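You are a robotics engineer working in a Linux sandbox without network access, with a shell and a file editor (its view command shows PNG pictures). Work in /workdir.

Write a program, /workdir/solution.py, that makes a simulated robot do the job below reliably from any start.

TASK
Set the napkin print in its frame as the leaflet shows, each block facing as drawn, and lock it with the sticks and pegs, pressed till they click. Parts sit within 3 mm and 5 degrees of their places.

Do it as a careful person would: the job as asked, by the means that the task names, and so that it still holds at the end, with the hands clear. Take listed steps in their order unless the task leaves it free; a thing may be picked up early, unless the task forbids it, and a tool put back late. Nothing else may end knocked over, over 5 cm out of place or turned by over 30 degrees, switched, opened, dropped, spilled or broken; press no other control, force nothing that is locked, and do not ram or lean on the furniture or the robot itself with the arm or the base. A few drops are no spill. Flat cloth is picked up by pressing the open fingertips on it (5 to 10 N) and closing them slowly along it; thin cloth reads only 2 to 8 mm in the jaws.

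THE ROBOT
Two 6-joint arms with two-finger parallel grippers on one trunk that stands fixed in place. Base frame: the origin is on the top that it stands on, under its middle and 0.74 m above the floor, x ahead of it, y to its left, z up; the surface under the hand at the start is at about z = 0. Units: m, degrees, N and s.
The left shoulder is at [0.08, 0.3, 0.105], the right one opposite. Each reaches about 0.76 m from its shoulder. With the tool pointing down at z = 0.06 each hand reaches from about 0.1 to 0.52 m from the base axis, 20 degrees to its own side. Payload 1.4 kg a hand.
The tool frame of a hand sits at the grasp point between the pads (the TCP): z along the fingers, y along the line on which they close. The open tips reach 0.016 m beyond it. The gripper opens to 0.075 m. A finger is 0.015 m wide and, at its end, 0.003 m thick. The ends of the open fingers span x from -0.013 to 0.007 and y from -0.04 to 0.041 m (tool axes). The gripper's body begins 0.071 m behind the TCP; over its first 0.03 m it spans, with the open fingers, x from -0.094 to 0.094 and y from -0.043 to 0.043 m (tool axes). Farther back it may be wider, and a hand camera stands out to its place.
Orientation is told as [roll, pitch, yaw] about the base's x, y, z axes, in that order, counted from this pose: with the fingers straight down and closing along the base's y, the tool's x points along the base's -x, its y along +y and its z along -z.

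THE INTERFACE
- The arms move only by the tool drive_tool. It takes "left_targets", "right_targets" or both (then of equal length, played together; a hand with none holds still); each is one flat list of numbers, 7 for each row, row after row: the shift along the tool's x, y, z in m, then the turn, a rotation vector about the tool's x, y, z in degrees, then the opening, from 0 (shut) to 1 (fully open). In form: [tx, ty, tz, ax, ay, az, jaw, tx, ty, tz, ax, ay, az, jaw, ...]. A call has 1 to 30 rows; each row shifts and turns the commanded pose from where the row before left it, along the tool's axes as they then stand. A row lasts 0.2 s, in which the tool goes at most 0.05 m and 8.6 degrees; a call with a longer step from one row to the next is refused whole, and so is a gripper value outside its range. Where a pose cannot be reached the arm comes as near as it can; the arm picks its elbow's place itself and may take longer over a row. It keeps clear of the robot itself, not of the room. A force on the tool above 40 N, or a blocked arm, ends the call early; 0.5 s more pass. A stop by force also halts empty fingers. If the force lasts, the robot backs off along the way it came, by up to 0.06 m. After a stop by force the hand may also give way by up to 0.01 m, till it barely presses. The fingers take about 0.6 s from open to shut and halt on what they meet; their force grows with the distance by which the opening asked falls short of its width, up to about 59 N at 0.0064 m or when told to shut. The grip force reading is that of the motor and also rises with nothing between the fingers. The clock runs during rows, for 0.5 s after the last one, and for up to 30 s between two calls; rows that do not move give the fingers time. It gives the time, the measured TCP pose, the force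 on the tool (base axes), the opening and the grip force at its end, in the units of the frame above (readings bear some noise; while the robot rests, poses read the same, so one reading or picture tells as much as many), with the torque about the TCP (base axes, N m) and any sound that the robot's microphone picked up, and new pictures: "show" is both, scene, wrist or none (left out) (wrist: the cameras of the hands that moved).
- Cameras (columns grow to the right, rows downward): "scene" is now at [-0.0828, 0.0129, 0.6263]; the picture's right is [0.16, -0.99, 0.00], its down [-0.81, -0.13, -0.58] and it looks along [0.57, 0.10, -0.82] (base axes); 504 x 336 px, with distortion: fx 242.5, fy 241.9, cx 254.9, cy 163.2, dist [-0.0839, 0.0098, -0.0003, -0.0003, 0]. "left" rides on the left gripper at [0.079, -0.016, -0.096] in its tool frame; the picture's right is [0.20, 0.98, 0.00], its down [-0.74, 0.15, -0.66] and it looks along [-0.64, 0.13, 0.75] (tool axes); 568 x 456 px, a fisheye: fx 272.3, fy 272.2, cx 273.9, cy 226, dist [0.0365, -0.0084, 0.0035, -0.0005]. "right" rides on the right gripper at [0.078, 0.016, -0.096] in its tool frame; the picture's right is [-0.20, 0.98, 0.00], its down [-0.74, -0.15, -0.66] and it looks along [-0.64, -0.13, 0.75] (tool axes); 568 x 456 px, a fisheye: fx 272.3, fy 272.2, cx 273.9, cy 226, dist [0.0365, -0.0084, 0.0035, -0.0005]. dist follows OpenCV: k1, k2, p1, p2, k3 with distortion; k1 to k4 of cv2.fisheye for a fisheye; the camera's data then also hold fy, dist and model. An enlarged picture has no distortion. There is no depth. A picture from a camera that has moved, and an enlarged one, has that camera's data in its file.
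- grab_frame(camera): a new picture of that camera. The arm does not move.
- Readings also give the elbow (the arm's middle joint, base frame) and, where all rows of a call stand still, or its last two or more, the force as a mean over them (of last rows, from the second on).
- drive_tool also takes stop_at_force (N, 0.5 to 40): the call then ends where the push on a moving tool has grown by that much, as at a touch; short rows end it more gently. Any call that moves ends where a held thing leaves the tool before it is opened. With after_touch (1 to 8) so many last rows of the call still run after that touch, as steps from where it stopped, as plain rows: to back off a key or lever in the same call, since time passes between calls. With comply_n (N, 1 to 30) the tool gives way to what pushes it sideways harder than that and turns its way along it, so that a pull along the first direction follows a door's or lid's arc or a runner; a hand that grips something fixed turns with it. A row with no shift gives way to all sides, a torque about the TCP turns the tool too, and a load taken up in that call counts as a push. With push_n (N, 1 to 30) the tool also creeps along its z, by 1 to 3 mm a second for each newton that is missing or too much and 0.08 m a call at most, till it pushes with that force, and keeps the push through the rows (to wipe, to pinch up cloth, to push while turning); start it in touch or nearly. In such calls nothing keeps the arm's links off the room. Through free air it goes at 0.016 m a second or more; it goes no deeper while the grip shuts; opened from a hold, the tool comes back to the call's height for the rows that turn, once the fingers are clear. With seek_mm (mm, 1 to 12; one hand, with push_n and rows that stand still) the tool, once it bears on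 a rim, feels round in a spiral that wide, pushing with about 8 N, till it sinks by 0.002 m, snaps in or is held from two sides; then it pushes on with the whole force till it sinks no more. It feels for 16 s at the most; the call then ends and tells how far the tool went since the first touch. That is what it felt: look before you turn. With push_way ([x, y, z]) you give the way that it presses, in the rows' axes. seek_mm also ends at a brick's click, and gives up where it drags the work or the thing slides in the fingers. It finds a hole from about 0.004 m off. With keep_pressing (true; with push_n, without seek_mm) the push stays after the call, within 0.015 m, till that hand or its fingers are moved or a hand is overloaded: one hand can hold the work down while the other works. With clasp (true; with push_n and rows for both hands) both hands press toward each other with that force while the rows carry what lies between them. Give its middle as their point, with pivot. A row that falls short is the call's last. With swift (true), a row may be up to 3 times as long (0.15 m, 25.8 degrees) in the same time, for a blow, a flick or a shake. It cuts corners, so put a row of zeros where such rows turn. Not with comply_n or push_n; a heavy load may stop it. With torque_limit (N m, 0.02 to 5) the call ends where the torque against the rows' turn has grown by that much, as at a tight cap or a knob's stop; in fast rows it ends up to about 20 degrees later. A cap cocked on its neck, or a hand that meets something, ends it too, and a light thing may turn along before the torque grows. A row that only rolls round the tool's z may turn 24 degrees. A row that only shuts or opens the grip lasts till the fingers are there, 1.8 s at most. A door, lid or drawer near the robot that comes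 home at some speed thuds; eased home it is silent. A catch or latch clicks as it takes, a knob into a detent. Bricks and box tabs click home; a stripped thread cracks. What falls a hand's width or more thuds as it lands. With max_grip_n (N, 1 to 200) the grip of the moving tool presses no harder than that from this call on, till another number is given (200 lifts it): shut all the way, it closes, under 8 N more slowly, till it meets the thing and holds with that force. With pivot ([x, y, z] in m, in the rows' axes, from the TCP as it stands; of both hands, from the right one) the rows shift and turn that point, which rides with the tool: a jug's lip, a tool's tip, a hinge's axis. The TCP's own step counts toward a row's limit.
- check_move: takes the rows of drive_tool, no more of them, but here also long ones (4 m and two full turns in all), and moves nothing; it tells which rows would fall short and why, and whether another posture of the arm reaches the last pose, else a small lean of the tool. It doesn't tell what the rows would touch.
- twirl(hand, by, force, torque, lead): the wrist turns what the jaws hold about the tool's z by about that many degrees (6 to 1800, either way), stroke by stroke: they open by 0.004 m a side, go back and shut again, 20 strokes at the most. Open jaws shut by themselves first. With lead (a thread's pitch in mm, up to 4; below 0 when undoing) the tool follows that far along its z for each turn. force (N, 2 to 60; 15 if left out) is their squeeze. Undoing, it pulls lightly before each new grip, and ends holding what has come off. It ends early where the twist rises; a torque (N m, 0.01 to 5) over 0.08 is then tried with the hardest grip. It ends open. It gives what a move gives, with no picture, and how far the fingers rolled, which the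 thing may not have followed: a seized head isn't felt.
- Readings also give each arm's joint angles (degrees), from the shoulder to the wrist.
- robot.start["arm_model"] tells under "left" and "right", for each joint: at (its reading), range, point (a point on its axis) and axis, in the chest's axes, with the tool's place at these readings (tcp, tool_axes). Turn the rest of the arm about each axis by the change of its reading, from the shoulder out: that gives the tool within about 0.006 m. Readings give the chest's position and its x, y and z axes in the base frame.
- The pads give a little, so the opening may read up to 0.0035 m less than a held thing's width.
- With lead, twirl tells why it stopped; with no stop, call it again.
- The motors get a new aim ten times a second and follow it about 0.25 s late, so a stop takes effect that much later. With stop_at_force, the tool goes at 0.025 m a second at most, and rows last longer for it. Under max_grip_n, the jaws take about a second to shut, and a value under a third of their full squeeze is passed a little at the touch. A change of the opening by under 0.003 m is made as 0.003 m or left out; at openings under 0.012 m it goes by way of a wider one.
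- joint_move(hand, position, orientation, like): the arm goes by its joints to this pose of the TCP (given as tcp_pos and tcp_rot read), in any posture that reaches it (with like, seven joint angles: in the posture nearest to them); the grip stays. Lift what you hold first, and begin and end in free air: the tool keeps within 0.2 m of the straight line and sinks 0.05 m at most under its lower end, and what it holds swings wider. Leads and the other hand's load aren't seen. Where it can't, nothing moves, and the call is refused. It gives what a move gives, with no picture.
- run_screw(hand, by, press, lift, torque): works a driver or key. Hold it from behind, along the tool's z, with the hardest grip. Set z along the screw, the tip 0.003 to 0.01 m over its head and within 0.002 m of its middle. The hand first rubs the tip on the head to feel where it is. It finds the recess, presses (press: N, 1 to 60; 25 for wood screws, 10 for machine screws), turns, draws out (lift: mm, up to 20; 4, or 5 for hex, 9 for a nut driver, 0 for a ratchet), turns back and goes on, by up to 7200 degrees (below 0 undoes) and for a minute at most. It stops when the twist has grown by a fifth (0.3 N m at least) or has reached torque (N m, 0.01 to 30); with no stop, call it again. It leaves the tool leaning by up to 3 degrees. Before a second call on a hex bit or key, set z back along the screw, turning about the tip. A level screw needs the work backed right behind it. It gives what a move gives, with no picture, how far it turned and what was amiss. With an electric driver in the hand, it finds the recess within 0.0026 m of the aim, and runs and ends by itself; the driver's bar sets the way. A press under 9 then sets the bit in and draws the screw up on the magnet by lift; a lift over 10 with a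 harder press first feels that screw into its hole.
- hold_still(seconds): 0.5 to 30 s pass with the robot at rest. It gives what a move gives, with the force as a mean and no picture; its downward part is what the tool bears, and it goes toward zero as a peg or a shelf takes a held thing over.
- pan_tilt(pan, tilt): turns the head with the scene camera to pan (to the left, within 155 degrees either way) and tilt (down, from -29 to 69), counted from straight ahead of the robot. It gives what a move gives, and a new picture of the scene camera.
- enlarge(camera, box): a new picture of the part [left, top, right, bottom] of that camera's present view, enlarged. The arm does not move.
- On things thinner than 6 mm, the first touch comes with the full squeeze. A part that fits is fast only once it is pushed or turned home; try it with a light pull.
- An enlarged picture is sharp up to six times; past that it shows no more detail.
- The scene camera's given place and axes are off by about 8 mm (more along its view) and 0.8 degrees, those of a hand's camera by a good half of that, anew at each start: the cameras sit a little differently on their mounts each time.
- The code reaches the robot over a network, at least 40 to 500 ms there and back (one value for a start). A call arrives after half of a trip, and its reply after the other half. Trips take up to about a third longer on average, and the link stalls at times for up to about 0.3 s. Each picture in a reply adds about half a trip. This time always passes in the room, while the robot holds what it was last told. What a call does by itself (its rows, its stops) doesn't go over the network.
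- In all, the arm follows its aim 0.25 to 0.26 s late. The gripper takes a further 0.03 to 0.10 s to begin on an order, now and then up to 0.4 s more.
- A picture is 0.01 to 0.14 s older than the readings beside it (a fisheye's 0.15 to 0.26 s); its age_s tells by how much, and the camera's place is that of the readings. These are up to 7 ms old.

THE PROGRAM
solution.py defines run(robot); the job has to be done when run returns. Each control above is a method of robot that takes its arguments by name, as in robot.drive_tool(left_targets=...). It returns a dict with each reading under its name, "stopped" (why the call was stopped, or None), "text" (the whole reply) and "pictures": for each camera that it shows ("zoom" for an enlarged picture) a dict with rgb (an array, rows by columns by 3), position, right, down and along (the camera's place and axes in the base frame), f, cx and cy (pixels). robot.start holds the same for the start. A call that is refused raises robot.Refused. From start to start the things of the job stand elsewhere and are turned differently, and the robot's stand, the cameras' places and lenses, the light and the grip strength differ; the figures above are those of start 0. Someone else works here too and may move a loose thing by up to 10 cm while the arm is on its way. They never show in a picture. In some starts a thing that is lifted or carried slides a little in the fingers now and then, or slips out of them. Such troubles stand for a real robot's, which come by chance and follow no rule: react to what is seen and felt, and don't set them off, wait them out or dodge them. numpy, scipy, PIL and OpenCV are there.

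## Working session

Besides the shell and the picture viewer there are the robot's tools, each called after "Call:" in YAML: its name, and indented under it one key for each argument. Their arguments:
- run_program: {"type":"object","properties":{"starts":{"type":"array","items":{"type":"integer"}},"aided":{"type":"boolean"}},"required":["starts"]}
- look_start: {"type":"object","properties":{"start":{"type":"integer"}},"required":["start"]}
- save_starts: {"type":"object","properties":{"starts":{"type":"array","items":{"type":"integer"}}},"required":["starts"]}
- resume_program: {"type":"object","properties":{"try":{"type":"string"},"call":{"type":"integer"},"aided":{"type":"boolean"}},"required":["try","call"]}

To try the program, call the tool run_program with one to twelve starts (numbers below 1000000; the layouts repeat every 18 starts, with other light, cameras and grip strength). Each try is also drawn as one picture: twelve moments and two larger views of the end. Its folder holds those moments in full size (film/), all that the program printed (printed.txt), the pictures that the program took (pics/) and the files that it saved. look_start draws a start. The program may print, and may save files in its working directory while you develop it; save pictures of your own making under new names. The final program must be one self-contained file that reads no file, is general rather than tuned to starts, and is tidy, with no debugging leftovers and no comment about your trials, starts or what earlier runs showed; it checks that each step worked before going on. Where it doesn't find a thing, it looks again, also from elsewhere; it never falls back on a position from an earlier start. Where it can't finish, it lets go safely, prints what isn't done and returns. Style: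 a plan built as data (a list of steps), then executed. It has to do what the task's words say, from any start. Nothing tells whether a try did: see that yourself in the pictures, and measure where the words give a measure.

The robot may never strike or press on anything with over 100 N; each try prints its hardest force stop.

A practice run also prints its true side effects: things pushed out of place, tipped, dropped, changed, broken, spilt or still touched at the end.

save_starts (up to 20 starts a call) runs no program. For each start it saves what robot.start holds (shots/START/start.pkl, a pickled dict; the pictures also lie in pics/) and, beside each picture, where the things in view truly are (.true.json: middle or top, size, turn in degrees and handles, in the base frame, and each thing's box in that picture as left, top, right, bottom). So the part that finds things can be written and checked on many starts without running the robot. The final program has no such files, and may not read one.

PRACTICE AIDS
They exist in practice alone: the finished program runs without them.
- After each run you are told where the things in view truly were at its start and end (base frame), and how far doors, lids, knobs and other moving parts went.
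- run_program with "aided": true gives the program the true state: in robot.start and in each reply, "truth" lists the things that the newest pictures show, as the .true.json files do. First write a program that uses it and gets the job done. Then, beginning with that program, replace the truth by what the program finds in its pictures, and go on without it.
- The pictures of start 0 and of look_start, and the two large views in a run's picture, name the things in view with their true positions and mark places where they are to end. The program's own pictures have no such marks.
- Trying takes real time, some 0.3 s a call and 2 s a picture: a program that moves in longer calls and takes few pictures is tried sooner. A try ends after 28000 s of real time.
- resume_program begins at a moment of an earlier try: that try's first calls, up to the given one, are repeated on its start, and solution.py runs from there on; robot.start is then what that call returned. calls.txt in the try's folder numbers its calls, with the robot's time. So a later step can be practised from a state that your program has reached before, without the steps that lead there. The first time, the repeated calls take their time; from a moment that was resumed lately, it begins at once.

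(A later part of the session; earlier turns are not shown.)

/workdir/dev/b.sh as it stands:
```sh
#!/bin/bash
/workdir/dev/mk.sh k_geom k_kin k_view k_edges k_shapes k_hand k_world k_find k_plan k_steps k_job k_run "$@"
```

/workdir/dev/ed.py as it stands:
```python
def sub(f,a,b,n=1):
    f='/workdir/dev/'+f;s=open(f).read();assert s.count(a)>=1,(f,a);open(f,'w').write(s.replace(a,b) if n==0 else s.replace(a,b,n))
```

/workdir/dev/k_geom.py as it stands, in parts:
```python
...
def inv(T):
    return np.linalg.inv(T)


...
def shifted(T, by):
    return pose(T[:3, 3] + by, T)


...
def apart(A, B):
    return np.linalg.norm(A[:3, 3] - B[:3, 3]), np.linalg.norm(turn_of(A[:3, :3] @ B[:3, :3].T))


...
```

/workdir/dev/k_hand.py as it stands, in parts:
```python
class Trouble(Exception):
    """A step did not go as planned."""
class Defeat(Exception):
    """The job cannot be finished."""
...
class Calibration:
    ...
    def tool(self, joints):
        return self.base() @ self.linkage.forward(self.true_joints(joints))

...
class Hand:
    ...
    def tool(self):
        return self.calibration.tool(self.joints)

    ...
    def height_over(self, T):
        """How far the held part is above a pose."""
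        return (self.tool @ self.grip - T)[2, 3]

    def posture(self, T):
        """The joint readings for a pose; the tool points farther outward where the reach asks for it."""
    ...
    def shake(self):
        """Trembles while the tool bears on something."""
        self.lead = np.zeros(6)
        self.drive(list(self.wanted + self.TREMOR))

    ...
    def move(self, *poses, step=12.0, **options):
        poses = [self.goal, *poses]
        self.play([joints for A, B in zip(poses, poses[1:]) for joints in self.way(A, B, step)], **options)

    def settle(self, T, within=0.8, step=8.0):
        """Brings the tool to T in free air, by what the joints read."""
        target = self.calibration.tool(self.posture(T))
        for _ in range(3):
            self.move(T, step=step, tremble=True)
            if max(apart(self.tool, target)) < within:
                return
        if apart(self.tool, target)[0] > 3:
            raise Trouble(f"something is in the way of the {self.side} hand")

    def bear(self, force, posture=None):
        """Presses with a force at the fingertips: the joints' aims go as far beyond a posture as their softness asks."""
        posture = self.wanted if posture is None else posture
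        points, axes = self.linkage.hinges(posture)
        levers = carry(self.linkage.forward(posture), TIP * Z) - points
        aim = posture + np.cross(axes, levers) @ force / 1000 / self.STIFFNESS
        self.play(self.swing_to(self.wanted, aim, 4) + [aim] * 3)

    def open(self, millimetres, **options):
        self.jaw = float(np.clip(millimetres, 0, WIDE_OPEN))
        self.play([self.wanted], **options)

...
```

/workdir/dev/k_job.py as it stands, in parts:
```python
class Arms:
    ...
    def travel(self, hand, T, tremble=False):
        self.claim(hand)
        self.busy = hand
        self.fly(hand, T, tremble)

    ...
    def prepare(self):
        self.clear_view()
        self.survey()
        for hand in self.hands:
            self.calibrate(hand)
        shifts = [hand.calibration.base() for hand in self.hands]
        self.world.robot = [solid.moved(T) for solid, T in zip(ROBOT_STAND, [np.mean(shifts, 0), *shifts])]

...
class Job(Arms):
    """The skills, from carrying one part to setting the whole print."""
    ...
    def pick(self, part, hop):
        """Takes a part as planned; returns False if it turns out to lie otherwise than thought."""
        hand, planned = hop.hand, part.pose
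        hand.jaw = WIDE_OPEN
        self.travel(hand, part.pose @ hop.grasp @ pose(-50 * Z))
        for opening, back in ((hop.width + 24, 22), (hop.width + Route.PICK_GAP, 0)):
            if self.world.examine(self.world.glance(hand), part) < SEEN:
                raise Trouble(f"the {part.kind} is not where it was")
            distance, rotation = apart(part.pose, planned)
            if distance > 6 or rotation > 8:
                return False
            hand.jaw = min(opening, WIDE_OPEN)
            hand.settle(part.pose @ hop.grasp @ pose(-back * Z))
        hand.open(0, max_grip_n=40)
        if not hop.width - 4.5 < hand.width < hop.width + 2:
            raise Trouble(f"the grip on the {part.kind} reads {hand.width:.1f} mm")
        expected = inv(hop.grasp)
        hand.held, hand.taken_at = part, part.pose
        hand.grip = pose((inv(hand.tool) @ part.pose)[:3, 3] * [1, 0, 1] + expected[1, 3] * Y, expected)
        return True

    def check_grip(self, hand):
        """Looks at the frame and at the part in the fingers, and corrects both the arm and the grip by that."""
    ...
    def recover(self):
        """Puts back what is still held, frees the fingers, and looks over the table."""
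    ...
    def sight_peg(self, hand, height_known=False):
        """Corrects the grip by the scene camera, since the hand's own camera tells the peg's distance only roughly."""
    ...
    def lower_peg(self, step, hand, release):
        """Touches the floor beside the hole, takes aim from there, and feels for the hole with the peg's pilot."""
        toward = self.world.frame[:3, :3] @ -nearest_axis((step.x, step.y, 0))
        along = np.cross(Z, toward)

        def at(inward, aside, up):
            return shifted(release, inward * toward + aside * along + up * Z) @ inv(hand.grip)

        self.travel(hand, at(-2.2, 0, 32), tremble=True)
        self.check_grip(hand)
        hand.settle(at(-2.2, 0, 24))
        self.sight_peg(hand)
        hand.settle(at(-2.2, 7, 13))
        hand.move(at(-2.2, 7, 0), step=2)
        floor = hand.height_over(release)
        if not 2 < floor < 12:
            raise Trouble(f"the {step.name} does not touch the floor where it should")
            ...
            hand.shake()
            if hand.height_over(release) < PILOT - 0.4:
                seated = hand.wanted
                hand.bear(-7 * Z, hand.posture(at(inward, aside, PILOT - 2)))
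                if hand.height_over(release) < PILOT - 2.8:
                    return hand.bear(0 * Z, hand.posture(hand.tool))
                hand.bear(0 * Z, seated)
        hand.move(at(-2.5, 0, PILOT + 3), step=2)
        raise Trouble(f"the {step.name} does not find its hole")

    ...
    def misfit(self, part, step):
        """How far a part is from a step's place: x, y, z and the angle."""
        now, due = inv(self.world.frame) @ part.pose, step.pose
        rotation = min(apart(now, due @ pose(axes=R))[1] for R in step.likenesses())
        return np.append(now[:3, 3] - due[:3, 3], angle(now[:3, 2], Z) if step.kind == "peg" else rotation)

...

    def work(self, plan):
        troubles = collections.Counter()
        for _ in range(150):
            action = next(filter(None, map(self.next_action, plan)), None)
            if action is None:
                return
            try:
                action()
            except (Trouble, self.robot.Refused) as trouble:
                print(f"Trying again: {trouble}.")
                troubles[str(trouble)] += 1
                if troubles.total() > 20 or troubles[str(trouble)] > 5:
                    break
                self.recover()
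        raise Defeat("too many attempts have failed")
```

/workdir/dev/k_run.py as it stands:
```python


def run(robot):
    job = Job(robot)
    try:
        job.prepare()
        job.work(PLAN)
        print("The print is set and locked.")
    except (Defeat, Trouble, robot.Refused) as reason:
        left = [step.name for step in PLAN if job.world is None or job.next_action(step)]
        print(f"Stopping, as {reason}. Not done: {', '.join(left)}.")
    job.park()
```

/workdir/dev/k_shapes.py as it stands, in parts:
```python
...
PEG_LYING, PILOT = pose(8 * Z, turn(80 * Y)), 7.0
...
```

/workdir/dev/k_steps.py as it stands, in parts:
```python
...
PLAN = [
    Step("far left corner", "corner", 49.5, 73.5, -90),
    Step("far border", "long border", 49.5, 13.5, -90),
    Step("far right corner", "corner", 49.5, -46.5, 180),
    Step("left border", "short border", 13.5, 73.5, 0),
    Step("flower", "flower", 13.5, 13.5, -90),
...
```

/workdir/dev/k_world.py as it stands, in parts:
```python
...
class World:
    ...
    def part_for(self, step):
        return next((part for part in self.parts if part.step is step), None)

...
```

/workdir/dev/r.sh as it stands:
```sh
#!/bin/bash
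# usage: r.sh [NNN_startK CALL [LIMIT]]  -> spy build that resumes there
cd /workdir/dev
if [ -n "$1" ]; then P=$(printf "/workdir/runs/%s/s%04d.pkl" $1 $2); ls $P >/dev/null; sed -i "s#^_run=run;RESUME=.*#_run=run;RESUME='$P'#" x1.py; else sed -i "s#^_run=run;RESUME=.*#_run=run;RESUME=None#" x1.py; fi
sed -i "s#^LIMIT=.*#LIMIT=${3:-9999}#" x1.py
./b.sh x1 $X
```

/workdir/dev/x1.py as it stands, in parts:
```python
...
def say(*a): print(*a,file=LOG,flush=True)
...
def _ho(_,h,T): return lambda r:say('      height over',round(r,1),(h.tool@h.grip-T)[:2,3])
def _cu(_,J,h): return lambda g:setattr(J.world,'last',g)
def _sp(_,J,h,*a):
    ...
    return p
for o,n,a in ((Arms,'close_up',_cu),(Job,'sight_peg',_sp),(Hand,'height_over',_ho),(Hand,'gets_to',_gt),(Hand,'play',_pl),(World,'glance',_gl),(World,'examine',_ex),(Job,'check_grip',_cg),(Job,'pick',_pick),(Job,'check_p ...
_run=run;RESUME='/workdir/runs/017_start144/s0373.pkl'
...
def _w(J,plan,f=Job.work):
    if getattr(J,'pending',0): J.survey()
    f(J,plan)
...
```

Call:
resume_program:
  try: "017_start144"
  call: 373

```text
start 144: the program ran to its end; ended at 1102 s after 147 calls; force stops 0; side effects: pf peg1 is still touched; picture: runs/022_start144/film.png
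truly, at the start (base frame, m): corner block middle [0.203, 0.23, 0.021], turned -169.0 degrees; corner block middle [0.235, 0.28, 0.021], turned -90.0 degrees; corner block middle [0.294, 0.399, 0.021], turned -79.0 degrees; corner block middle [0.267, -0.129, 0.021], turned 76.0 degrees; long border block middle [0.43, 0.232, 0.021], turned 97.0 degrees; long border block middle [0.309, 0.296, 0.021], turned 103.0 degrees; short border block middle [0.244, -0.08, 0.021], turned -157.0 degrees; short border block middle [0.326, 0.215, 0.021], turned 23.0 degrees; flower block middle [0.309, -0.34, 0.021], turned -45.0 degrees; long locking stick middle [0.41, 0.05, 0.018], turned -90.0 degrees; short locking stick middle [0.437, -0.186, 0.018], turned -150.0 degrees; taper peg middle [0.42, -0.334, 0.017], turned 149.0 degrees; taper peg middle [0.445, -0.081, 0.017], turned -103.0 degrees; printing parts board middle [0.325, 0.05, 0.011], turned -90.0 degrees; printing frame middle [0.29, 0.05, 0.019], turned -90.0 degrees; dress form middle [0.61, 0.52, 0.03], turned 80.0 degrees
truly, at the end (base frame, m): corner block middle [0.268, 0.004, 0.03], turned 90.0 degrees; corner block middle [0.34, 0.124, 0.03], turned -90.0 degrees; corner block middle [0.268, 0.124, 0.03], turned 0.0 degrees; corner block middle [0.339, 0.004, 0.03], turned 180.0 degrees; long border block middle [0.268, 0.064, 0.03], turned 90.0 degrees; long border block middle [0.339, 0.064, 0.03], turned -90.0 degrees; short border block middle [0.304, 0.124, 0.03], turned 0.0 degrees; short border block middle [0.304, 0.004, 0.03], turned 180.0 degrees; flower block middle [0.304, 0.064, 0.03], turned -90.0 degrees; long locking stick middle [0.251, 0.051, 0.027], turned -90.0 degrees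; short locking stick middle [0.304, -0.012, 0.027], turned 180.0 degrees; taper peg middle [0.238, 0.063, 0.035], turned -33.0 degrees; taper peg middle [0.304, -0.027, 0.046], turned -33.0 degrees; printing frame middle [0.29, 0.05, 0.019], turned -90.0 degrees; printing parts board middle [0.325, 0.05, 0.011], turned -90.0 degrees; printing leaflet middle [0.634, 0.025, 0.133], turned -97.0 degrees
calls 520 cpu 15
```

```bash
cd /workdir/dev; grep -v glance ../runs/022_start144/log.txt | cut -c1-200
```

```text
SURVEY 384 missing {} placed 11 v001
FETCH near peg call 384 t 817.1 cpu 9
  pick peg right cost 4.0 at [ 435.3 -328.3   17. ] lean 35 45 tip 16.5 to [-51.8  13.   26.4] final
    examine peg 0.88 [-1.1  1.  -0.1 -0.  -0.   1. ]  v002
    examine peg 0.85 [-0.2  0.1  0.1  0.   0.  -0. ]  v003
    grip 0.88 [ 1.  -0.3 -0.3 -0.1  0.   0.1] w 19.6 v004
    sight 0.66 0.81 [ 2.1 -2.5  1.1 -0.7 -0.3  0. ] v005
      height over 7.7 [-2.4  7.2]
    sight 0.63 0.81 [-0.2  0.3 -0.   0.  -0.  -0. ] v006
      height over 7.3 [0.4 2.4]
      height over 7.1 [-0.   3.1]
      height over 7.1 [-0.9  5.1]
      height over 7.3 [-1.2  1.1]
      height over 5.8 [-3.   0.4]
      bear [-0. -0. -7.] tip off [-0.2 -1.1 -1.2] force [-1.  -0.5  6.4] 
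      height over 3.8 [-2.7 -1.2]
      bear [0. 0. 0.] tip off [0.8 1.3 2.1] force [ 1.2  1.4 -1.3] 
    examine peg 0.83 [ -3.    3.1   0.5   1.   -1.2 167.8]  v007
    misfit near peg [-3.   3.2  3.5  1. ]
PUSH near peg () call 438
      bear [-0. -0. -5.] tip off [-1.4  1.5  3.2] force [ 0.2 -0.5  7.2] 
      bear [-0. -0. -9.] tip off [-1.8  0.2  1.7] force [-0.3 -1.7 10.3] 
      NEW 448 heard snap
      bear [ -0.  -0. -14.] tip off [-2.6 -0.7 -2.2] force [-0.1 -0.4 13.4] snap
      bear [0. 0. 0.] tip off [0.1 1.1 0.4] force [ 0.7  1.6 -0.1] snap
FETCH right peg call 450 t 967.0 cpu 12
  pick peg right cost 5.9 at [456.1 -73.7  17. ] lean 10 10 tip 15.8 to [ -40.  -165.     8.3] stage
    examine peg 0.89 [-0.3  0.2 -0.1 -0.   0.  -0.3]  v008
    examine peg 0.83 [-0.  -0.5 -0.  -0.   0.  -0.1]  v009
    grip 0.79 [-0.6 -0.6  2.1  0.  -1.1 -0.1] w 19.6 v010
    examine peg 0.87 [-2.6  1.4 -0.1  0.   0.  -0.5]  v011
FETCH right peg call 468 t 997.8 cpu 13
  pick peg right cost 3.8 at [ 257.6 -109.3   16.9] lean 35 45 tip 16.4 to [ 13.  -75.8  26.4] final
    examine peg 0.75 [-0.2  0.3  0.1 -0.  -0.  -0.5]  v012
    examine peg 0.79 [-0.1  0.2 -0.   0.   0.   0.2]  v013
    grip 0.73 [-0.4 -0.1 -0.1  0.1 -0.5 -0.1] w 19.9 v014
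    sight 0.65 0.83 [ 2.3 -1.6  1.3  0.9 -1.2 -0. ] v015
      height over 7.5 [-6.7 -1.9]
    sight 0.7 0.84 [ 0.4  0.4  0.   0.1 -0.3 -0. ] v016
      height over 6.3 [-0.6  0.3]
      bear [-0. -0. -7.] tip off [ 0.  -0.6 -0.1] force [-0.6  0.1  6.7] 
      height over 5.0 [ 0.1 -0.7]
      bear [0. 0. 0.] tip off [-0.6  0.5  6.4] force [-1.9 -0.5 -0.4] 
      height over 6.4 [-0.5  0.4]
      bear [-0. -0. -7.] tip off [-0.  -0.  -0.1] force [-0.  -0.3  7.1] 
      height over 4.9 [ 0.  -0.5]
      bear [0. 0. 0.] tip off [-0.1  1.2  6.2] force [2.6 0.5 1. ] 
      height over 6.4 [-1.3  0.3]
      bear [-0. -0. -7.] tip off [ 0.7 -0.  -0.2] force [-1.1 -0.5  6.7] 
      height over 4.8 [-1.2 -1. ]
      bear [0. 0. 0.] tip off [0.5 1.2 6.3] force [-0.9 -0.9 -0.3] 
      height over 7.5 [3.8 2.4]
      height over 7.7 [0.7 0.2]
   !! play Enough()
   !! fetch Enough()
```

```bash
cd /workdir/dev; cat > /tmp/e.py <<'EOF'
import re
s=open('k_job.py').read()
a=s.index('        self.travel(hand, at(-2.2, 0, 32), tremble=True)');b=s.index('        raise Trouble(f"the {step.name} does not find its hole")')
s=s[:a]+'''        def borne_down(T):
            hand.bear(-7 * Z, hand.posture(T))
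            hand.shake()
            return hand.tool[2, 3]

        self.travel(hand, at(-2.2, 0, 32), tremble=True)
        self.check_grip(hand)
        hand.settle(at(-2.2, 0, 24))
        self.sight_peg(hand)
        hand.settle(at(-2.2, 8, 13))
        hand.move(at(-2.2, 8, 1), step=2)
        if not 2 < hand.height_over(release) < 12:
            raise Trouble(f"the {step.name} does not touch the floor where it should")
        touching = shifted(hand.tool, -Z)
        floor = borne_down(touching)
        hand.bear(-2 * Z, hand.posture(touching))
        hand.grip = inv(hand.tool) @ shifted(hand.tool @ hand.grip, (PILOT - hand.height_over(release)) * Z)
        self.sight_peg(hand, height_known=True)
        hand.heard, rise = "", [touching, shifted(touching, 4 * Z)]
        spots = [(2.3 * x + 1.15 * (y % 2), 2.0 * y) for x, y in itertools.product(range(-2, 3), range(-2, 3))]
        for x, y in sorted(spots, key=lambda spot: math.hypot(spot[0] + 0.5, 1.3 * spot[1]))[:14]:
            inward, aside = np.array([toward, along]) @ self.world.frame[:3, :2] @ (x, y)
            hand.move(*rise, step=3)
            hand.settle(at(inward, aside, PILOT + 3))
            hand.move(at(inward, aside, PILOT - 1), step=2)
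            rise = [hand.goal, at(inward - 2, aside, PILOT + 3)]
            if borne_down(hand.goal) < floor - 1.1:
                return hand.bear(0 * Z, hand.posture(hand.tool))
        hand.move(*rise, at(-2.5, 0, PILOT + 5), step=3)
'''+s[b:]
open('k_job.py','w').write(s)
from ed import sub
sub('x1.py',"def _cu(_,J,h)","def _sh(_,h): return lambda r:say('      shaken',h.tool[2,3].round(1),(inv(JOB[0].world.frame)@h.tool@h.grip)[:3,3])\nJOB=[None]\ndef _cu(_,J,h)")
sub('x1.py',"((Arms,'close_up',_cu),","((Hand,'shake',_sh),(Arms,'close_up',_cu),")
sub('x1.py',"    if getattr(J,'pending',0)","    JOB[0]=J\n    if getattr(J,'pending',0)")
EOF
PYTHONPATH=. python /tmp/e.py && ./r.sh 017_start144 373 560
```

```text
(no output)
```

Call:
resume_program:
  try: "017_start144"
  call: 373

```text
start 144: the program ran to its end; ended at 1202 s after 187 calls; force stops 0; side effects: pf peg1 is still touched; picture: runs/023_start144/film.png
truly, at the start (base frame, m): corner block middle [0.203, 0.23, 0.021], turned -169.0 degrees; corner block middle [0.235, 0.28, 0.021], turned -90.0 degrees; corner block middle [0.294, 0.399, 0.021], turned -79.0 degrees; corner block middle [0.267, -0.129, 0.021], turned 76.0 degrees; long border block middle [0.43, 0.232, 0.021], turned 97.0 degrees; long border block middle [0.309, 0.296, 0.021], turned 103.0 degrees; short border block middle [0.244, -0.08, 0.021], turned -157.0 degrees; short border block middle [0.326, 0.215, 0.021], turned 23.0 degrees; flower block middle [0.309, -0.34, 0.021], turned -45.0 degrees; long locking stick middle [0.41, 0.05, 0.018], turned -90.0 degrees; short locking stick middle [0.437, -0.186, 0.018], turned -150.0 degrees; taper peg middle [0.42, -0.334, 0.017], turned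 149.0 degrees; taper peg middle [0.445, -0.081, 0.017], turned -103.0 degrees; printing parts board middle [0.325, 0.05, 0.011], turned -90.0 degrees; printing frame middle [0.29, 0.05, 0.019], turned -90.0 degrees; dress form middle [0.61, 0.52, 0.03], turned 80.0 degrees
truly, at the end (base frame, m): corner block middle [0.268, 0.004, 0.03], turned 90.0 degrees; corner block middle [0.339, 0.124, 0.03], turned -90.0 degrees; corner block middle [0.268, 0.124, 0.03], turned 0.0 degrees; corner block middle [0.339, 0.004, 0.03], turned 180.0 degrees; long border block middle [0.268, 0.064, 0.03], turned 90.0 degrees; long border block middle [0.339, 0.064, 0.03], turned -90.0 degrees; short border block middle [0.304, 0.124, 0.03], turned 0.0 degrees; short border block middle [0.304, 0.004, 0.03], turned 180.0 degrees; flower block middle [0.304, 0.064, 0.03], turned -90.0 degrees; long locking stick middle [0.251, 0.05, 0.027], turned -90.0 degrees; short locking stick middle [0.304, -0.013, 0.027], turned 180.0 degrees; taper peg middle [0.238, 0.063, 0.035], turned -34.0 degrees; taper peg middle [0.303, -0.029, 0.044], turned -33.0 degrees; printing frame middle [0.29, 0.05, 0.019], turned -90.0 degrees; printing parts board middle [0.325, 0.05, 0.011], turned -90.0 degrees; printing leaflet middle [0.634, 0.025, 0.133], turned -97.0 degrees
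calls 560 cpu 15
```

```bash
cd /workdir/dev; grep -v "glance\|bear\|examine" ../runs/023_start144/log.txt | cut -c1-200
```

```text
SURVEY 384 missing {} placed 11 v001
FETCH near peg call 384 t 817.1 cpu 9
  pick peg right cost 4.0 at [ 435.3 -328.3   17. ] lean 35 45 tip 16.5 to [-51.8  13.   26.4] final
    grip 0.89 [ 0.8 -0.5 -0.9  0.3 -1.  -0.3] w 19.6 v004
    sight 0.52 0.81 [ 2.3 -2.2  1.4 -1.1 -0.7 -0. ] v005
      height over 8.0 [-2.6 10.1]
      shaken 66.5 [-54.5  22.3  33.7]
      height over 8.3 [-1.9 10.2]
    sight 0.64 0.81 [ 0.1  0.2  0.  -0.3  0.2  0. ] v006
      shaken 64.8 [-52.7  11.4  30.7]
    misfit near peg [-2.8  2.6  3.4  1.3]
PUSH near peg () call 422
      NEW 432 heard snap
FETCH right peg call 434 t 939.0 cpu 11
  pick peg right cost 5.9 at [456.1 -73.7  17. ] lean 10 10 tip 15.8 to [ -40.  -165.     8.3] stage
    grip 0.81 [-0.8 -0.6  2.   0.  -0.4 -0.3] w 19.6 v010
FETCH right peg call 455 t 975.3 cpu 13
  pick peg right cost 3.8 at [ 257.2 -110.3   16.9] lean 35 45 tip 16.4 to [ 13.  -75.8  26.4] final
    grip 0.81 [-0.3  0.   1.6 -0.2 -2.1  0.2] w 19.6 v014
    sight 0.69 0.82 [ 2.4 -2.1  1.4 -0.3 -0.9 -0. ] v015
      height over 8.1 [-7.6 -0.7]
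      shaken 67.2 [  4.9 -77.8  33.5]
      height over 8.7 [-8.  -1.5]
    sight 0.65 0.84 [ 2.6 -0.5  0.   0.3 -0.5  0. ] v016
      shaken 66.2 [ 13.1 -76.3  30.8]
      shaken 67.7 [  9.5 -75.6  32.4]
      shaken 67.4 [ 11.8 -77.7  32. ]
      shaken 67.8 [ 12.3 -73.9  32.4]
      shaken 67.7 [ 16.1 -76.9  32.3]
      shaken 67.6 [ 13.5 -78.6  32.2]
      shaken 68.0 [ 14.4 -74.4  32.7]
      shaken 67.6 [  9.4 -77.6  32.3]
      shaken 67.7 [ 10.8 -75.7  32.3]
      shaken 67.8 [  8.6 -75.2  32.4]
      shaken 67.8 [ 17.4 -78.9  32.4]
      shaken 67.9 [ 16.9 -74.5  32.5]
      shaken 67.8 [ 16.8 -75.7  32.4]
   !! play Enough()
   !! fetch Enough()
```

```bash
cd /workdir/dev; cat > /tmp/e.py <<'EOF'
from ed import sub
sub('k_job.py','hand.bear(-7 * Z, hand.posture(T))','hand.bear(-12 * Z, hand.posture(T))')
sub('k_job.py','if borne_down(hand.goal) < floor - 1.1:','if borne_down(hand.goal) < floor - 0.9 or "snap" in hand.heard:')
sub('k_job.py','max_grip_n=40','max_grip_n=55')
EOF
PYTHONPATH=. python /tmp/e.py && ./r.sh 017_start144 373 540
```

```text
(no output)
```

Call:
resume_program:
  try: "017_start144"
  call: 373

```text
start 144: the program ran to its end; ended at 1121 s after 152 calls; force stops 0; side effects: none; picture: runs/024_start144/film.png
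truly, at the start (base frame, m): corner block middle [0.203, 0.23, 0.021], turned -169.0 degrees; corner block middle [0.235, 0.28, 0.021], turned -90.0 degrees; corner block middle [0.294, 0.399, 0.021], turned -79.0 degrees; corner block middle [0.267, -0.129, 0.021], turned 76.0 degrees; long border block middle [0.43, 0.232, 0.021], turned 97.0 degrees; long border block middle [0.309, 0.296, 0.021], turned 103.0 degrees; short border block middle [0.244, -0.08, 0.021], turned -157.0 degrees; short border block middle [0.326, 0.215, 0.021], turned 23.0 degrees; flower block middle [0.309, -0.34, 0.021], turned -45.0 degrees; long locking stick middle [0.41, 0.05, 0.018], turned -90.0 degrees; short locking stick middle [0.437, -0.186, 0.018], turned -150.0 degrees; taper peg middle [0.42, -0.334, 0.017], turned 149.0 degrees; taper peg middle [0.445, -0.081, 0.017], turned -103.0 degrees; printing parts board middle [0.325, 0.05, 0.011], turned -90.0 degrees; printing frame middle [0.29, 0.05, 0.019], turned -90.0 degrees; dress form middle [0.61, 0.52, 0.03], turned 80.0 degrees
truly, at the end (base frame, m): corner block middle [0.268, 0.004, 0.03], turned 90.0 degrees; corner block middle [0.34, 0.124, 0.03], turned -90.0 degrees; corner block middle [0.268, 0.124, 0.03], turned 0.0 degrees; corner block middle [0.339, 0.004, 0.03], turned 180.0 degrees; long border block middle [0.268, 0.064, 0.03], turned 90.0 degrees; long border block middle [0.34, 0.064, 0.03], turned -90.0 degrees; short border block middle [0.304, 0.124, 0.03], turned 0.0 degrees; short border block middle [0.304, 0.004, 0.03], turned 180.0 degrees; flower block middle [0.304, 0.064, 0.03], turned -90.0 degrees; long locking stick middle [0.251, 0.05, 0.027], turned -90.0 degrees; short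 locking stick middle [0.303, -0.013, 0.027], turned -180.0 degrees; taper peg middle [0.238, 0.063, 0.035], turned -33.0 degrees; taper peg middle [0.303, -0.026, 0.035], turned -33.0 degrees
Trying again: something is in the way of the right hand.
The print is set and locked.
calls 525 cpu 24
```

```bash
cd /workdir/dev; grep -v "glance\|examine" ../runs/024_start144/log.txt | cut -c1-200
```

```text
SURVEY 384 missing {} placed 11 v001
FETCH near peg call 384 t 817.1 cpu 9
  pick peg right cost 4.0 at [ 435.3 -328.3   17. ] lean 35 45 tip 16.5 to [-51.8  13.   26.4] final
    grip 0.83 [ 1.1 -0.4 -0.4  0.1 -0.2 -0.1] w 19.3 v004
    sight 0.56 0.81 [ 1.9 -2.   1.1  0.5  0.   0. ] v005
      height over 7.7 [-2.5  9. ]
      bear [ -0.  -0. -12.] tip off [-1.  -2.2 -1.2] force [-0.3 -1.1 12.2] 
      shaken 66.5 [-55.1  19.7  32.2]
      bear [-0. -0. -2.] tip off [ 0.4 -0.8  1.2] force [-2.6 -2.8 -1.4] 
      height over 8.0 [-2.1  8.2]
    sight 0.58 0.8 [ 0.5 -0.7  0.  -0.6 -0.4 -0. ] v006
      bear [ -0.  -0. -12.] tip off [-1.9 -2.6 -4.5] force [ 0.1  0.8 10.2] 
      shaken 63.2 [-53.9  10.5  28. ]
      bear [0. 0. 0.] tip off [-0.1  3.1  2.1] force [ 1.8  1.2 -1.7] 
    misfit near peg [-2.4  2.7  1.9  1. ]
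PUSH near peg () call 419
      bear [-0. -0. -5.] tip off [-0.6  0.7  2.4] force [1.1 2.4 7.9] 
      bear [-0. -0. -9.] tip off [-1.5 -0.   1.3] force [ 0.2 -1.  10.2] 
      NEW 429 heard snap
      bear [ -0.  -0. -14.] tip off [-2.  -1.8 -2.5] force [-0.3 -1.5 13.3] snap
      bear [0. 0. 0.] tip off [0.7 0.2 0.9] force [-0.2 -1.1 -1.6] snap
FETCH right peg call 431 t 930.7 cpu 11
  pick peg right cost 5.9 at [456.1 -73.7  17. ] lean 10 10 tip 15.8 to [ -40.  -165.     8.3] stage
   settle off 442 [ 1.6 -0.7  2.8  0.2 -0.2 -0.2] q [30.6 43.4 64.  59.8 91.7  1.8] want [30.8 43.5 64.5 59.5 91.8  1.8] time: 953.2 left_tcp_pos: [0.0222, 0.6075, 0.1313] left_tcp_rot: [0.5, 2.0, 100
   !! pick Trouble('something is in the way of the right hand')
   !! fetch Trouble('something is in the way of the right hand')
SURVEY 453 missing {} placed 12 v010
FETCH right peg call 453 t 962.6 cpu 20
  pick peg right cost 6.3 at [455.9 -74.   16.9] lean 10 10 tip 15.7 to [ -40.  -165.     8.3] stage
    grip 0.8 [-1.  -0.5  2.1  0.  -1.2 -0. ] w 19.3 v013
FETCH right peg call 476 t 1016.5 cpu 21
  pick peg right cost 3.8 at [ 258.2 -109.7   16.9] lean 35 45 tip 16.4 to [ 13.  -75.8  26.4] final
    grip 0.8 [-0.5 -0.1  1.5 -0.1 -2.   0.1] w 19.6 v017
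    sight 0.7 0.83 [ 2.  -1.6  1.2 -0.1 -1.4  0. ] v018
      height over 7.9 [-9.1 -1. ]
      bear [ -0.  -0. -12.] tip off [-0.4 -1.3 -1.2] force [-0.5 -1.3 11.4] snap
      shaken 65.7 [  3.3 -78.3  32.2]
      bear [-0. -0. -2.] tip off [-0.7 -0.8  1.3] force [-1.9 -1.5 -1.2] snap
      height over 8.2 [-9.8 -1.8]
    sight 0.72 0.84 [ 2.3 -0.8  0.   0.5 -0.3 -0. ] v019
      bear [ -0.  -0. -12.] tip off [ 1.5 -1.1 -3.2] force [-0.1  0.4 10.8] 
      shaken 63.7 [ 14.2 -76.5  29. ]
      bear [0. 0. 0.] tip off [-0.   0.5  2.1] force [-2.1 -0.2 -1.7] 
    misfit right peg [-1.8  3.   2.9  0.8]
PUSH right peg () call 509
      bear [-0. -0. -5.] tip off [-0.8  1.   3.8] force [2.3 1.9 9. ] 
      bear [-0. -0. -9.] tip off [-1.1  0.4  2.9] force [ 1.5  1.3 12.4] 
      bear [ -0.  -0. -14.] tip off [-1.8 -0.2  1.8] force [-0.3 -0.5 15.9] 
      NEW 521 heard snap
      bear [ -0.  -0. -19.] tip off [-1.3 -0.9 -2.5] force [ 1.4  0.5 19.4] snap
      bear [0. 0. 0.] tip off [-1.2  0.1  1. ] force [ 0.1 -0.7 -1.3] snap
```

```bash
cd /workdir/dev; cat > /tmp/e.py <<'EOF'
from ed import sub
sub('k_hand.py','''    def settle(self, T, within=0.8, step=8.0):
        """Brings the tool to T in free air, by what the joints read."""
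        target = self.calibration.tool(self.posture(T))
        for _ in range(3):
            self.move(T, step=step, tremble=True)
            if max(apart(self.tool, target)) < within:
                return
        if apart(self.tool, target)[0] > 3:
            raise Trouble(f"something is in the way of the {self.side} hand")
''','''    def settle(self, T):
        """Brings the tool to T in free air, by what the joints read."""
        target = self.calibration.tool(self.posture(T))
        for within in (1.0, 1.3, 1.6, 2.0, 2.5, 3.5):
            self.move(T, step=8, tremble=True)
            if max(apart(self.tool, target)) < within:
                return
            if within > 1.5 and apart(self.tool, target)[0] > 5:
                break
        raise Trouble(f"something is in the way of the {self.side} hand")
''')
s=open('k_job.py').read()
a=s.index('    def work(self, plan):')
s=s[:a]+'''    def work(self, plan):
        troubles, upset = collections.Counter(), False
        for _ in range(150):
            action = self.recover if upset else next(filter(None, map(self.next_action, plan)), None)
            if action is None:
                return
            try:
                action()
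                upset = False
            except (Trouble, self.robot.Refused) as trouble:
                troubles[str(trouble)] += 1
                if troubles.total() > 20 or troubles[str(trouble)] > 5:
                    break
                print(f"Trying again: {trouble}.")
                upset = True
        raise Defeat("too many attempts have failed")
'''
open('k_job.py','w').write(s)
open('k_run.py','w').write('''

def run(robot):
    job = Job(robot)
    try:
        job.prepare()
        job.work(PLAN)
    except (Defeat, Trouble, robot.Refused) as reason:
        print(f"Stopping, as {reason}.")
    for _ in range(3):
        with contextlib.suppress(Trouble, robot.Refused):
            job.recover()
            break
    left = [step.name for step in PLAN if job.world is None or not job.is_done(step)]
    print(f"Not done: {', '.join(left)}." if left else "The print is set and locked.")
''')
sub('k_job.py','''    def work(self, plan):''','''    def is_done(self, step):
        part = self.world.part_for(step)
        return part is not None and (part.locked if step.kind == "peg" else np.all(np.abs(self.misfit(part, step)) < (3, 3, 3, 5)))

    def work(self, plan):''')
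EOF
PYTHONPATH=. python /tmp/e.py && ./r.sh "" "" 800; grep -n "settle(.*,.*within\|settle(.*step" k_job.py
```

```text
(no output)
```

Call:
run_program:
  starts: [181,182,183,185]

```text
start 181: the program ran to its end; ended at 1575 s after 789 calls; force stops 0; side effects: none; picture: runs/025_start181/film.png
truly, at the start (base frame, m): corner block middle [0.17, 0.019, 0.012], turned 111.0 degrees; corner block middle [0.315, 0.311, 0.021], turned 134.0 degrees; corner block middle [0.439, 0.219, 0.021], turned -52.0 degrees; corner block middle [0.276, 0.246, 0.021], turned -78.0 degrees; long border block middle [0.423, 0.296, 0.021], turned 149.0 degrees; long border block middle [0.333, 0.455, 0.021], turned 42.0 degrees; short border block middle [0.304, -0.063, 0.021], turned -23.0 degrees; short border block middle [0.365, -0.101, 0.021], turned -119.0 degrees; flower block middle [0.215, -0.268, 0.021], turned 6.0 degrees; long locking stick middle [0.437, 0.012, 0.018], turned 124.0 degrees; short locking stick middle [0.474, -0.267, 0.016], turned -143.0 degrees; taper peg middle [0.369, -0.297, 0.016], turned -90.0 degrees; taper peg middle [0.275, -0.17, 0.017], turned -19.0 degrees; printing parts board middle [0.325, 0.1, 0.011], turned -90.0 degrees; printing frame middle [0.29, 0.1, 0.019], turned -90.0 degrees; printing leaflet middle [0.641, 0.05, 0.133], turned -85.0 degrees
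truly, at the end (base frame, m): corner block middle [0.269, 0.054, 0.03], turned 90.0 degrees; corner block middle [0.268, 0.174, 0.03], turned 0.0 degrees; corner block middle [0.34, 0.054, 0.03], turned -180.0 degrees; corner block middle [0.34, 0.174, 0.03], turned -90.0 degrees; long border block middle [0.266, 0.114, 0.03], turned 90.0 degrees; long border block middle [0.341, 0.114, 0.034], turned -90.0 degrees; short border block middle [0.304, 0.174, 0.03], turned 0.0 degrees; short border block middle [0.304, 0.054, 0.03], turned -180.0 degrees; flower block middle [0.301, 0.114, 0.03], turned -90.0 degrees; long locking stick middle [0.249, 0.1, 0.027], turned 90.0 degrees; short locking stick middle [0.304, 0.037, 0.027], turned 180.0 degrees; taper peg middle [0.374, 0.125, 0.017], turned -174.0 degrees; taper peg middle [0.238, 0.112, 0.035], turned -56.0 degrees; dress form middle [0.61, 0.57, 0.03], turned 80.0 degrees
Trying again: the short stick is not in its place.
Trying again: the near peg does not click.
Trying again: something is in the way of the left hand.
Trying again: something is in the way of the left hand.
Trying again: the left arm was stopped: stopped in row 4 (left hand): the arm was blocked; the commanded pose is now the measured one.
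Trying again: something is in the way of the left hand.
Trying again: no hand can take the long border.
Trying again: no hand can take the long border.
Trying again: no hand can take the long border.
Trying again: no hand can take the long border.
Trying again: no hand can take the long border.
Stopping, as too many attempts have failed.
Not done: far border, near peg, right peg.
calls 789 cpu 249

start 182: the program ran to its end; ended at 1074 s after 514 calls; force stops 0; side effects: none; picture: runs/025_start182/film.png
truly, at the start (base frame, m): corner block middle [0.172, 0.145, 0.015], turned 115.0 degrees; corner block middle [0.166, 0.256, 0.012], turned 29.0 degrees; corner block middle [0.243, 0.398, 0.021], turned 7.0 degrees; corner block middle [0.33, 0.207, 0.021], turned -63.0 degrees; long border block middle [0.399, 0.233, 0.021], turned 116.0 degrees; long border block middle [0.308, 0.285, 0.021], turned -54.0 degrees; short border block middle [0.276, -0.131, 0.021], turned -155.0 degrees; short border block middle [0.33, -0.115, 0.021], turned -90.0 degrees; flower block middle [0.428, -0.162, 0.021], turned 73.0 degrees; long locking stick middle [0.494, 0.049, 0.005], turned -94.0 degrees; short locking stick middle [0.303, -0.244, 0.018], turned 158.0 degrees; taper peg middle [0.223, -0.191, 0.017], turned -142.0 degrees; taper peg middle [0.346, -0.168, 0.017], turned -160.0 degrees; printing parts board middle [0.325, 0.05, 0.011], turned -90.0 degrees; printing frame middle [0.29, 0.05, 0.019], turned -90.0 degrees; printing leaflet middle [0.629, -0.025, 0.133], turned -84.0 degrees
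truly, at the end (base frame, m): corner block middle [0.268, 0.123, 0.03], turned 0.0 degrees; corner block middle [0.166, 0.256, 0.012], turned -152.0 degrees; corner block middle [0.34, 0.123, 0.03], turned -90.0 degrees; corner block middle [0.34, 0.004, 0.03], turned 180.0 degrees; long border block middle [0.268, 0.063, 0.03], turned 90.0 degrees; long border block middle [0.34, 0.064, 0.03], turned -90.0 degrees; short border block middle [0.304, 0.123, 0.03], turned 0.0 degrees; short border block middle [0.304, 0.004, 0.03], turned 180.0 degrees; flower block middle [0.304, 0.064, 0.03], turned -90.0 degrees; long locking stick middle [0.494, 0.049, 0.005], turned -94.0 degrees; short locking stick middle [0.303, -0.244, 0.018], turned 158.0 degrees; taper peg middle [0.223, -0.191, 0.017], turned -142.0 degrees; taper peg middle [0.346, -0.168, 0.017], turned -160.0 degrees
Trying again: the left arm was stopped: stopped in row 5 (left hand): the held thing left the tool; the commanded pose is now the measured one.
Trying again: something is in the way of the right hand.
Trying again: something is in the way of the right hand.
Trying again: something is in the way of the right hand.
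Trying again: something is in the way of the right hand.
Trying again: something is in the way of the right hand.
Stopping, as too many attempts have failed.
Not done: near right corner, short stick, long stick, near peg, right peg.
calls 514 cpu 170

start 183: the program ran to its end; ended at 1900 s after 800 calls; force stops 0; side effects: pf peg1 is still touched; pf corner3 is still touched; picture: runs/025_start183/film.png
truly, at the start (base frame, m): corner block middle [0.183, 0.165, 0.018], turned -41.0 degrees; corner block middle [0.485, 0.3, 0.012], turned 52.0 degrees; corner block middle [0.262, 0.36, 0.021], turned 87.0 degrees; corner block middle [0.284, 0.237, 0.021], turned -109.0 degrees; long border block middle [0.363, 0.26, 0.021], turned 117.0 degrees; long border block middle [0.233, 0.456, 0.021], turned 5.0 degrees; short border block middle [0.245, -0.065, 0.021], turned 0.0 degrees; short border block middle [0.354, -0.044, 0.021], turned -166.0 degrees; flower block middle [0.261, -0.22, 0.021], turned 61.0 degrees; long locking stick middle [0.419, 0.033, 0.018], turned -92.0 degrees; short locking stick middle [0.319, -0.317, 0.005], turned -10.0 degrees; taper peg middle [0.465, -0.213, 0.013], turned -33.0 degrees; taper peg middle [0.422, -0.345, 0.008], turned -58.0 degrees; printing parts board middle [0.325, 0.1, 0.011], turned -90.0 degrees; printing frame middle [0.29, 0.1, 0.019], turned -90.0 degrees; printing leaflet middle [0.627, 0.044, 0.133], turned -80.0 degrees
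truly, at the end (base frame, m): corner block middle [0.269, 0.173, 0.03], turned 0.0 degrees; corner block middle [0.268, 0.053, 0.03], turned 90.0 degrees; corner block middle [0.34, 0.173, 0.03], turned -90.0 degrees; corner block middle [0.339, 0.052, 0.03], turned 180.0 degrees; long border block middle [0.269, 0.113, 0.03], turned 90.0 degrees; long border block middle [0.34, 0.113, 0.03], turned -90.0 degrees; short border block middle [0.304, 0.173, 0.03], turned 0.0 degrees; short border block middle [0.304, 0.052, 0.03], turned 180.0 degrees; flower block middle [0.304, 0.113, 0.03], turned -90.0 degrees; long locking stick middle [0.252, 0.1, 0.027], turned -90.0 degrees; short locking stick middle [0.304, 0.035, 0.027], turned -1.0 degrees; taper peg middle [0.239, 0.144, 0.03], turned 4.0 degrees; taper peg middle [0.239, 0.115, 0.045], turned -33.0 degrees; printing frame middle [0.29, 0.099, 0.019], turned -90.0 degrees; printing parts board middle [0.325, 0.099, 0.011], turned -90.0 degrees; printing leaflet middle [0.638, 0.036, 0.133], turned -83.0 degrees
Trying again: something is in the way of the left hand.
Trying again: something is in the way of the left hand.
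Trying again: something is in the way of the left hand.
Trying again: something is in the way of the right hand.
Trying again: the grip on the short stick reads 0.0 mm.
Trying again: the right arm was stopped: stopped in row 9 (right hand): the arm was blocked (hand on something outside); the commanded pose is now the measured one.
Trying again: something is in the way of the right hand.
Trying again: the near peg does not touch the floor where it should.
calls 800 cpu 207

start 185: the program ran to its end; ended at 1368 s after 602 calls; force stops 0; side effects: none; picture: runs/025_start185/film.png
truly, at the start (base frame, m): corner block middle [0.084, 0.044, 0.012], turned -58.0 degrees; corner block middle [0.248, 0.36, 0.021], turned -24.0 degrees; corner block middle [0.27, 0.452, 0.021], turned -137.0 degrees; corner block middle [0.305, 0.228, 0.021], turned -19.0 degrees; long border block middle [0.386, 0.262, 0.021], turned -1.0 degrees; long border block middle [0.335, 0.375, 0.021], turned 122.0 degrees; short border block middle [0.262, -0.038, 0.021], turned 58.0 degrees; short border block middle [0.386, -0.048, 0.021], turned 162.0 degrees; flower block middle [0.295, -0.203, 0.021], turned -90.0 degrees; long locking stick middle [0.41, 0.1, 0.018], turned -90.0 degrees; short locking stick middle [0.398, -0.143, 0.018], turned -5.0 degrees; taper peg middle [0.467, -0.035, 0.013], turned -12.0 degrees; taper peg middle [0.391, -0.334, 0.008], turned -179.0 degrees; printing parts board middle [0.325, 0.1, 0.011], turned -90.0 degrees; printing frame middle [0.29, 0.1, 0.019], turned -90.0 degrees; printing leaflet middle [0.643, 0.042, 0.133], turned -86.0 degrees
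truly, at the end (base frame, m): corner block middle [0.268, 0.054, 0.03], turned 90.0 degrees; corner block middle [0.268, 0.174, 0.03], turned 0.0 degrees; corner block middle [0.34, 0.054, 0.03], turned 180.0 degrees; corner block middle [0.34, 0.174, 0.03], turned -90.0 degrees; long border block middle [0.268, 0.114, 0.03], turned 90.0 degrees; long border block middle [0.34, 0.114, 0.03], turned -90.0 degrees; short border block middle [0.304, 0.174, 0.03], turned 0.0 degrees; short border block middle [0.304, 0.054, 0.03], turned 180.0 degrees; flower block middle [0.304, 0.114, 0.03], turned -90.0 degrees; long locking stick middle [0.251, 0.1, 0.027], turned -90.0 degrees; short locking stick middle [0.304, 0.038, 0.027], turned 0.0 degrees; taper peg middle [0.238, 0.114, 0.035], turned -50.0 degrees; taper peg middle [0.302, 0.026, 0.035], turned 84.0 degrees
Trying again: the short border is not where it was.
The print is set and locked.
calls 602 cpu 108
```

```bash
cd /workdir; ls -d runs/02[5-9]*; grep -v "glance\|examine\|grip 0\|fingers" runs/025_start181/log.txt | cut -c1-170 | sed -n '1,400p' | awk '/short stick/{f=1} f' | head -130
```

```text
runs/025_start181
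runs/025_start182
runs/025_start183
runs/025_start185
FETCH short stick call 348 t 703.8 cpu 71
  pick short stick right cost 3.4 at [ 472.9 -263.9   15.2] lean 7 15 tip 13.3 to [ 13.5 -72.1  18.9] final
   !! check_place Trouble('the short stick is not in its place')
   !! fetch Trouble('the short stick is not in its place')
SURVEY 386 missing {} placed 9 v069
FETCH short stick call 386 t 768.1 cpu 84
PUSH short stick (np.int64(1),) call 386
      bear [-0.  5.  0.] tip off [0.6 4.7 1.9] force [-2.  -6.8 -1.4] 
    misfit short stick [-1.   1.7  0.   1.6]
FETCH long stick call 398 t 806.1 cpu 84
  pick long stick left cost 3.5 at [433.1  16.2  18.5] lean 15 15 tip 16.6 to [-49.1  -0.   18.9] final
      height over 1.0 [ 2.3 -0.3]
    misfit long stick [-7.5 -0.8 -1.   2.6]
PUSH long stick (np.int64(0),) call 421
      bear [5. 0. 0.] tip off [3.7 0.3 1.3] force [-3.6 -2.3 -0.2] 
    misfit long stick [ 0.8  0.2 -1.   2.4]
FETCH near peg call 430 t 877.3 cpu 89
      NEW 433 right hand would fall short row 16, 17 (row 16: the arm would meet the robot's body; short by 0.009 m and 0.0 degrees; another posture of the arm reaches th
  barred right [ 251.5 -177.7   30.4] [ 32. -27. 152.  22.  92.   3.]
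FETCH near peg call 433 t 886.5 cpu 89
  pick peg right cost 5.8 at [ 271.9 -166.7   17. ] lean 5 5 tip 15.8 to [ -55.  -225.     8.3] stage
FETCH near peg call 451 t 923.5 cpu 96
  pick peg right cost 3.8 at [ 231.4 -121.6   17. ] lean 35 45 tip 16.5 to [-51.8  13.   26.4] final
    sight 0.47 0.72 [ 2.5 -2.9  1.2 -0.  -0.5  0. ] v084
      height over 7.8 [-2.8  8.1]
      bear [ -0.  -0. -12.] tip off [ 1.7 -1.5 -1.3] force [ 1.1  1.5 12.9] 
      shaken 66.8 [-53.1  19.6  32.2]
      bear [-0. -0. -2.] tip off [0.1 0.2 1.5] force [-0.7 -1.4  0.2] 
      height over 8.4 [-2.9  8.3]
    sight 0.59 0.72 [ 1.6 -0.6  0.  -1.3 -0.2  0. ] v085
      bear [ -0.  -0. -12.] tip off [ 0.9 -0.8 -1.6] force [-2.7 -2.3 11.2] 
      shaken 67.3 [-51.2  12.6  31.3]
      bear [ -0.  -0. -12.] tip off [ 1.3 -0.4 -4.4] force [-0.1  0.9 10.6] 
      shaken 63.6 [-53.   12.4  27.6]
      bear [0. 0. 0.] tip off [-0.6  1.4  2.6] force [-1.2 -0.7 -2.8] 
    misfit near peg [-4.   3.7  1.8  2.4]
PUSH near peg () call 490
      bear [-0. -0. -5.] tip off [-1.   0.9  4.7] force [0.  1.4 7.2] 
      bear [-0. -0. -9.] tip off [-3.9  2.1  2.7] force [-1.  -1.  10.3] 
      bear [ -0.  -0. -14.] tip off [-5.3  2.2  1.4] force [-1.9 -2.9 14.2] 
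      bear [ -0.  -0. -19.] tip off [-7.   2.5 -0.5] force [-0.8  1.6 20.3] 
      bear [ -0.  -0. -24.] tip off [-8.5  1.2 -3.2] force [-1.1 -0.2 24.5] 
      bear [ -0.  -0. -29.] tip off [-9.5  0.7 -8. ] force [-1.1 -0.  27.6] 
      bear [ -0.  -0. -34.] tip off [-10.6   0.5  -8.9] force [-0.4  2.  33. ] 
      bear [0. 0. 0.] tip off [-1.6  3.7  4.6] force [-0.2  1.4  1.1] 
   !! press Trouble('the near peg does not click')
SURVEY 522 missing {'peg': 1} placed 11 v087
FETCH near peg call 522 t 1078.7 cpu 117
  pick peg right cost 6.4 at [ 368.1 -294.6   14.7] lean 18 10 tip 15.7 to [ -55.  -225.     8.3] stage
FETCH near peg call 546 t 1147.1 cpu 126
  pick peg left cost 3.8 at [ 229.  -120.6   16.9] lean 35 45 tip 16.4 to [-51.8  13.   26.4] final
    sight 0.35 0.78 [0. 0. 0. 0. 0. 0.] v095
   settle off 570 [ 3.6 -1.6  5.  -1.2 -1.   0.2] q [ 25.   -5.  124.1  61.5  45.4 -98.7] want [ 25.4  -4.4 124.6  61.6  46.  -98.3] time: 1207.2 left_tcp_pos: [0.2451, 0
   !! fetch Trouble('something is in the way of the left hand')
SURVEY 588 missing {'peg': 1} placed 11 v096
PUSH short stick (np.int64(1),) call 588
      bear [-0.  5.  0.] tip off [0.8 5.1 1.4] force [-1.9 -6.5 -1.8] 
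    misfit short stick [1.6 1.7 0.  1.8]
PUSH long stick (np.int64(0),) call 599
      bear [5. 0. 0.] tip off [-9.5 -0.9  1. ] force [-6.2  2.5  1.7] 
    misfit long stick [ 1.2 -2.8 -0.   0.2]
FETCH near peg call 609 t 1286.5 cpu 142
  pick peg left cost 6.4 at [249.3 -18.9  17. ] lean 5 5 tip 13.2 to [140.  -30.    8.3] stage
   settle off 619 [ 26.3 -43.8 -21.6  -9.4  -4.7   0.9] q [58.3 28.9 88.6 44.  92.6 39.3] want [58.5 26.4 87.2 58.7 93.5 38.4] time: 1317.0 left_tcp_pos: [0.2726, -0.082,
   !! pick Trouble('something is in the way of the left hand')
   !! fetch Trouble('something is in the way of the left hand')
SURVEY 634 missing {'peg': 1} placed 11 v100
FETCH near peg call 634 t 1326.2 cpu 155
  pick peg left cost 6.4 at [249.3 -20.6  17. ] lean 5 5 tip 13.2 to [140.  -30.    8.3] stage
FETCH near peg call 653 t 1381.3 cpu 161
  pick peg left cost 4.1 at [432.   70.9  16.9] lean 35 45 tip 16.4 to [-51.8  13.   26.4] final
      NEW 658 the left forearm leant on something, up to 15 N 
      NEW 659 the left forearm leant on something, up to 13 N 
      STOP 659 stopped in row 4 (left hand): the arm was blocked; the commanded pose is now the measured one
   !! play Trouble('the left arm was stopped: stopped in row 4 (left hand): the arm was blocked; the commanded pose is now the measured one')
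   settle off 659 [11.3 -2.9  3.1 -0.8 -4.2  0. ] q [12.6 56.3 50.1 81.9 59.1 59.9] want [12.5 57.4 50.1 85.4 59.1 59.8] time: 1393.2 left_tcp_pos: [0.465, 0.0889, 0.0478
   !! pick Trouble('the left arm was stopped: stopped in row 4 (left hand): the arm was blocked; the commanded pose is now the measured one')
   !! fetch Trouble('the left arm was stopped: stopped in row 4 (left hand): the arm was blocked; the commanded pose is now the measured one')
SURVEY 674 missing {'peg': 1} placed 11 v106
FETCH near peg call 674 t 1401.6 cpu 171
  pick peg left cost 4.1 at [432.2  72.6  16.9] lean 35 45 tip 16.5 to [-51.8  13.   26.4] final
      NEW 693 heard snap
   settle off 693 [ 3.5 -5.8 15.5 -4.3 -1.2 -0.3] q [ 11.8 -21.1 149.3  35.1  42.8 105.2] want [ 12.1 -20.6 149.8  36.4  46.8 104.8] time: 1463.8 left_tcp_pos: [0.2351, 0
   !! fetch Trouble('something is in the way of the left hand')
      NEW 697 left hand out of reach, approached as far as the arm can row 21 (row 21: joint 4 at its end (1 is at the shoulder); short by 0.008 m and 3.0 degrees)
      NEW 698 left hand out of reach, approached as far as the arm can row 19 (row 19: joint 4 at its end (1 is at the shoulder); short by 0.015 m and 0.0 degrees)
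SURVEY 711 missing {'peg': 1} placed 10 v110
FETCH far border call 711 t 1484.1 cpu 187
   !! fetch Trouble('no hand can take the long border')
SURVEY 724 missing {'peg': 1} placed 10 v111
FETCH far border call 724 t 1484.1 cpu 199
   !! fetch Trouble('no hand can take the long border')
SURVEY 737 missing {'peg': 1} placed 10 v112
FETCH far border call 737 t 1484.1 cpu 208
   !! fetch Trouble('no hand can take the long border')
SURVEY 750 missing {'peg': 1} placed 10 v113
FETCH far border call 750 t 1484.1 cpu 216
   !! fetch Trouble('no hand can take the long border')
SURVEY 763 missing {'peg': 1} placed 10 v114
FETCH far border call 763 t 1484.1 cpu 227
   !! fetch Trouble('no hand can take the long border')
SURVEY 776 missing {'peg': 1} placed 10 v115
FETCH far border call 776 t 1484.1 cpu 239
   !! fetch Trouble('no hand can take the long border')
SURVEY 789 missing {'peg': 1} placed 10 v116
```

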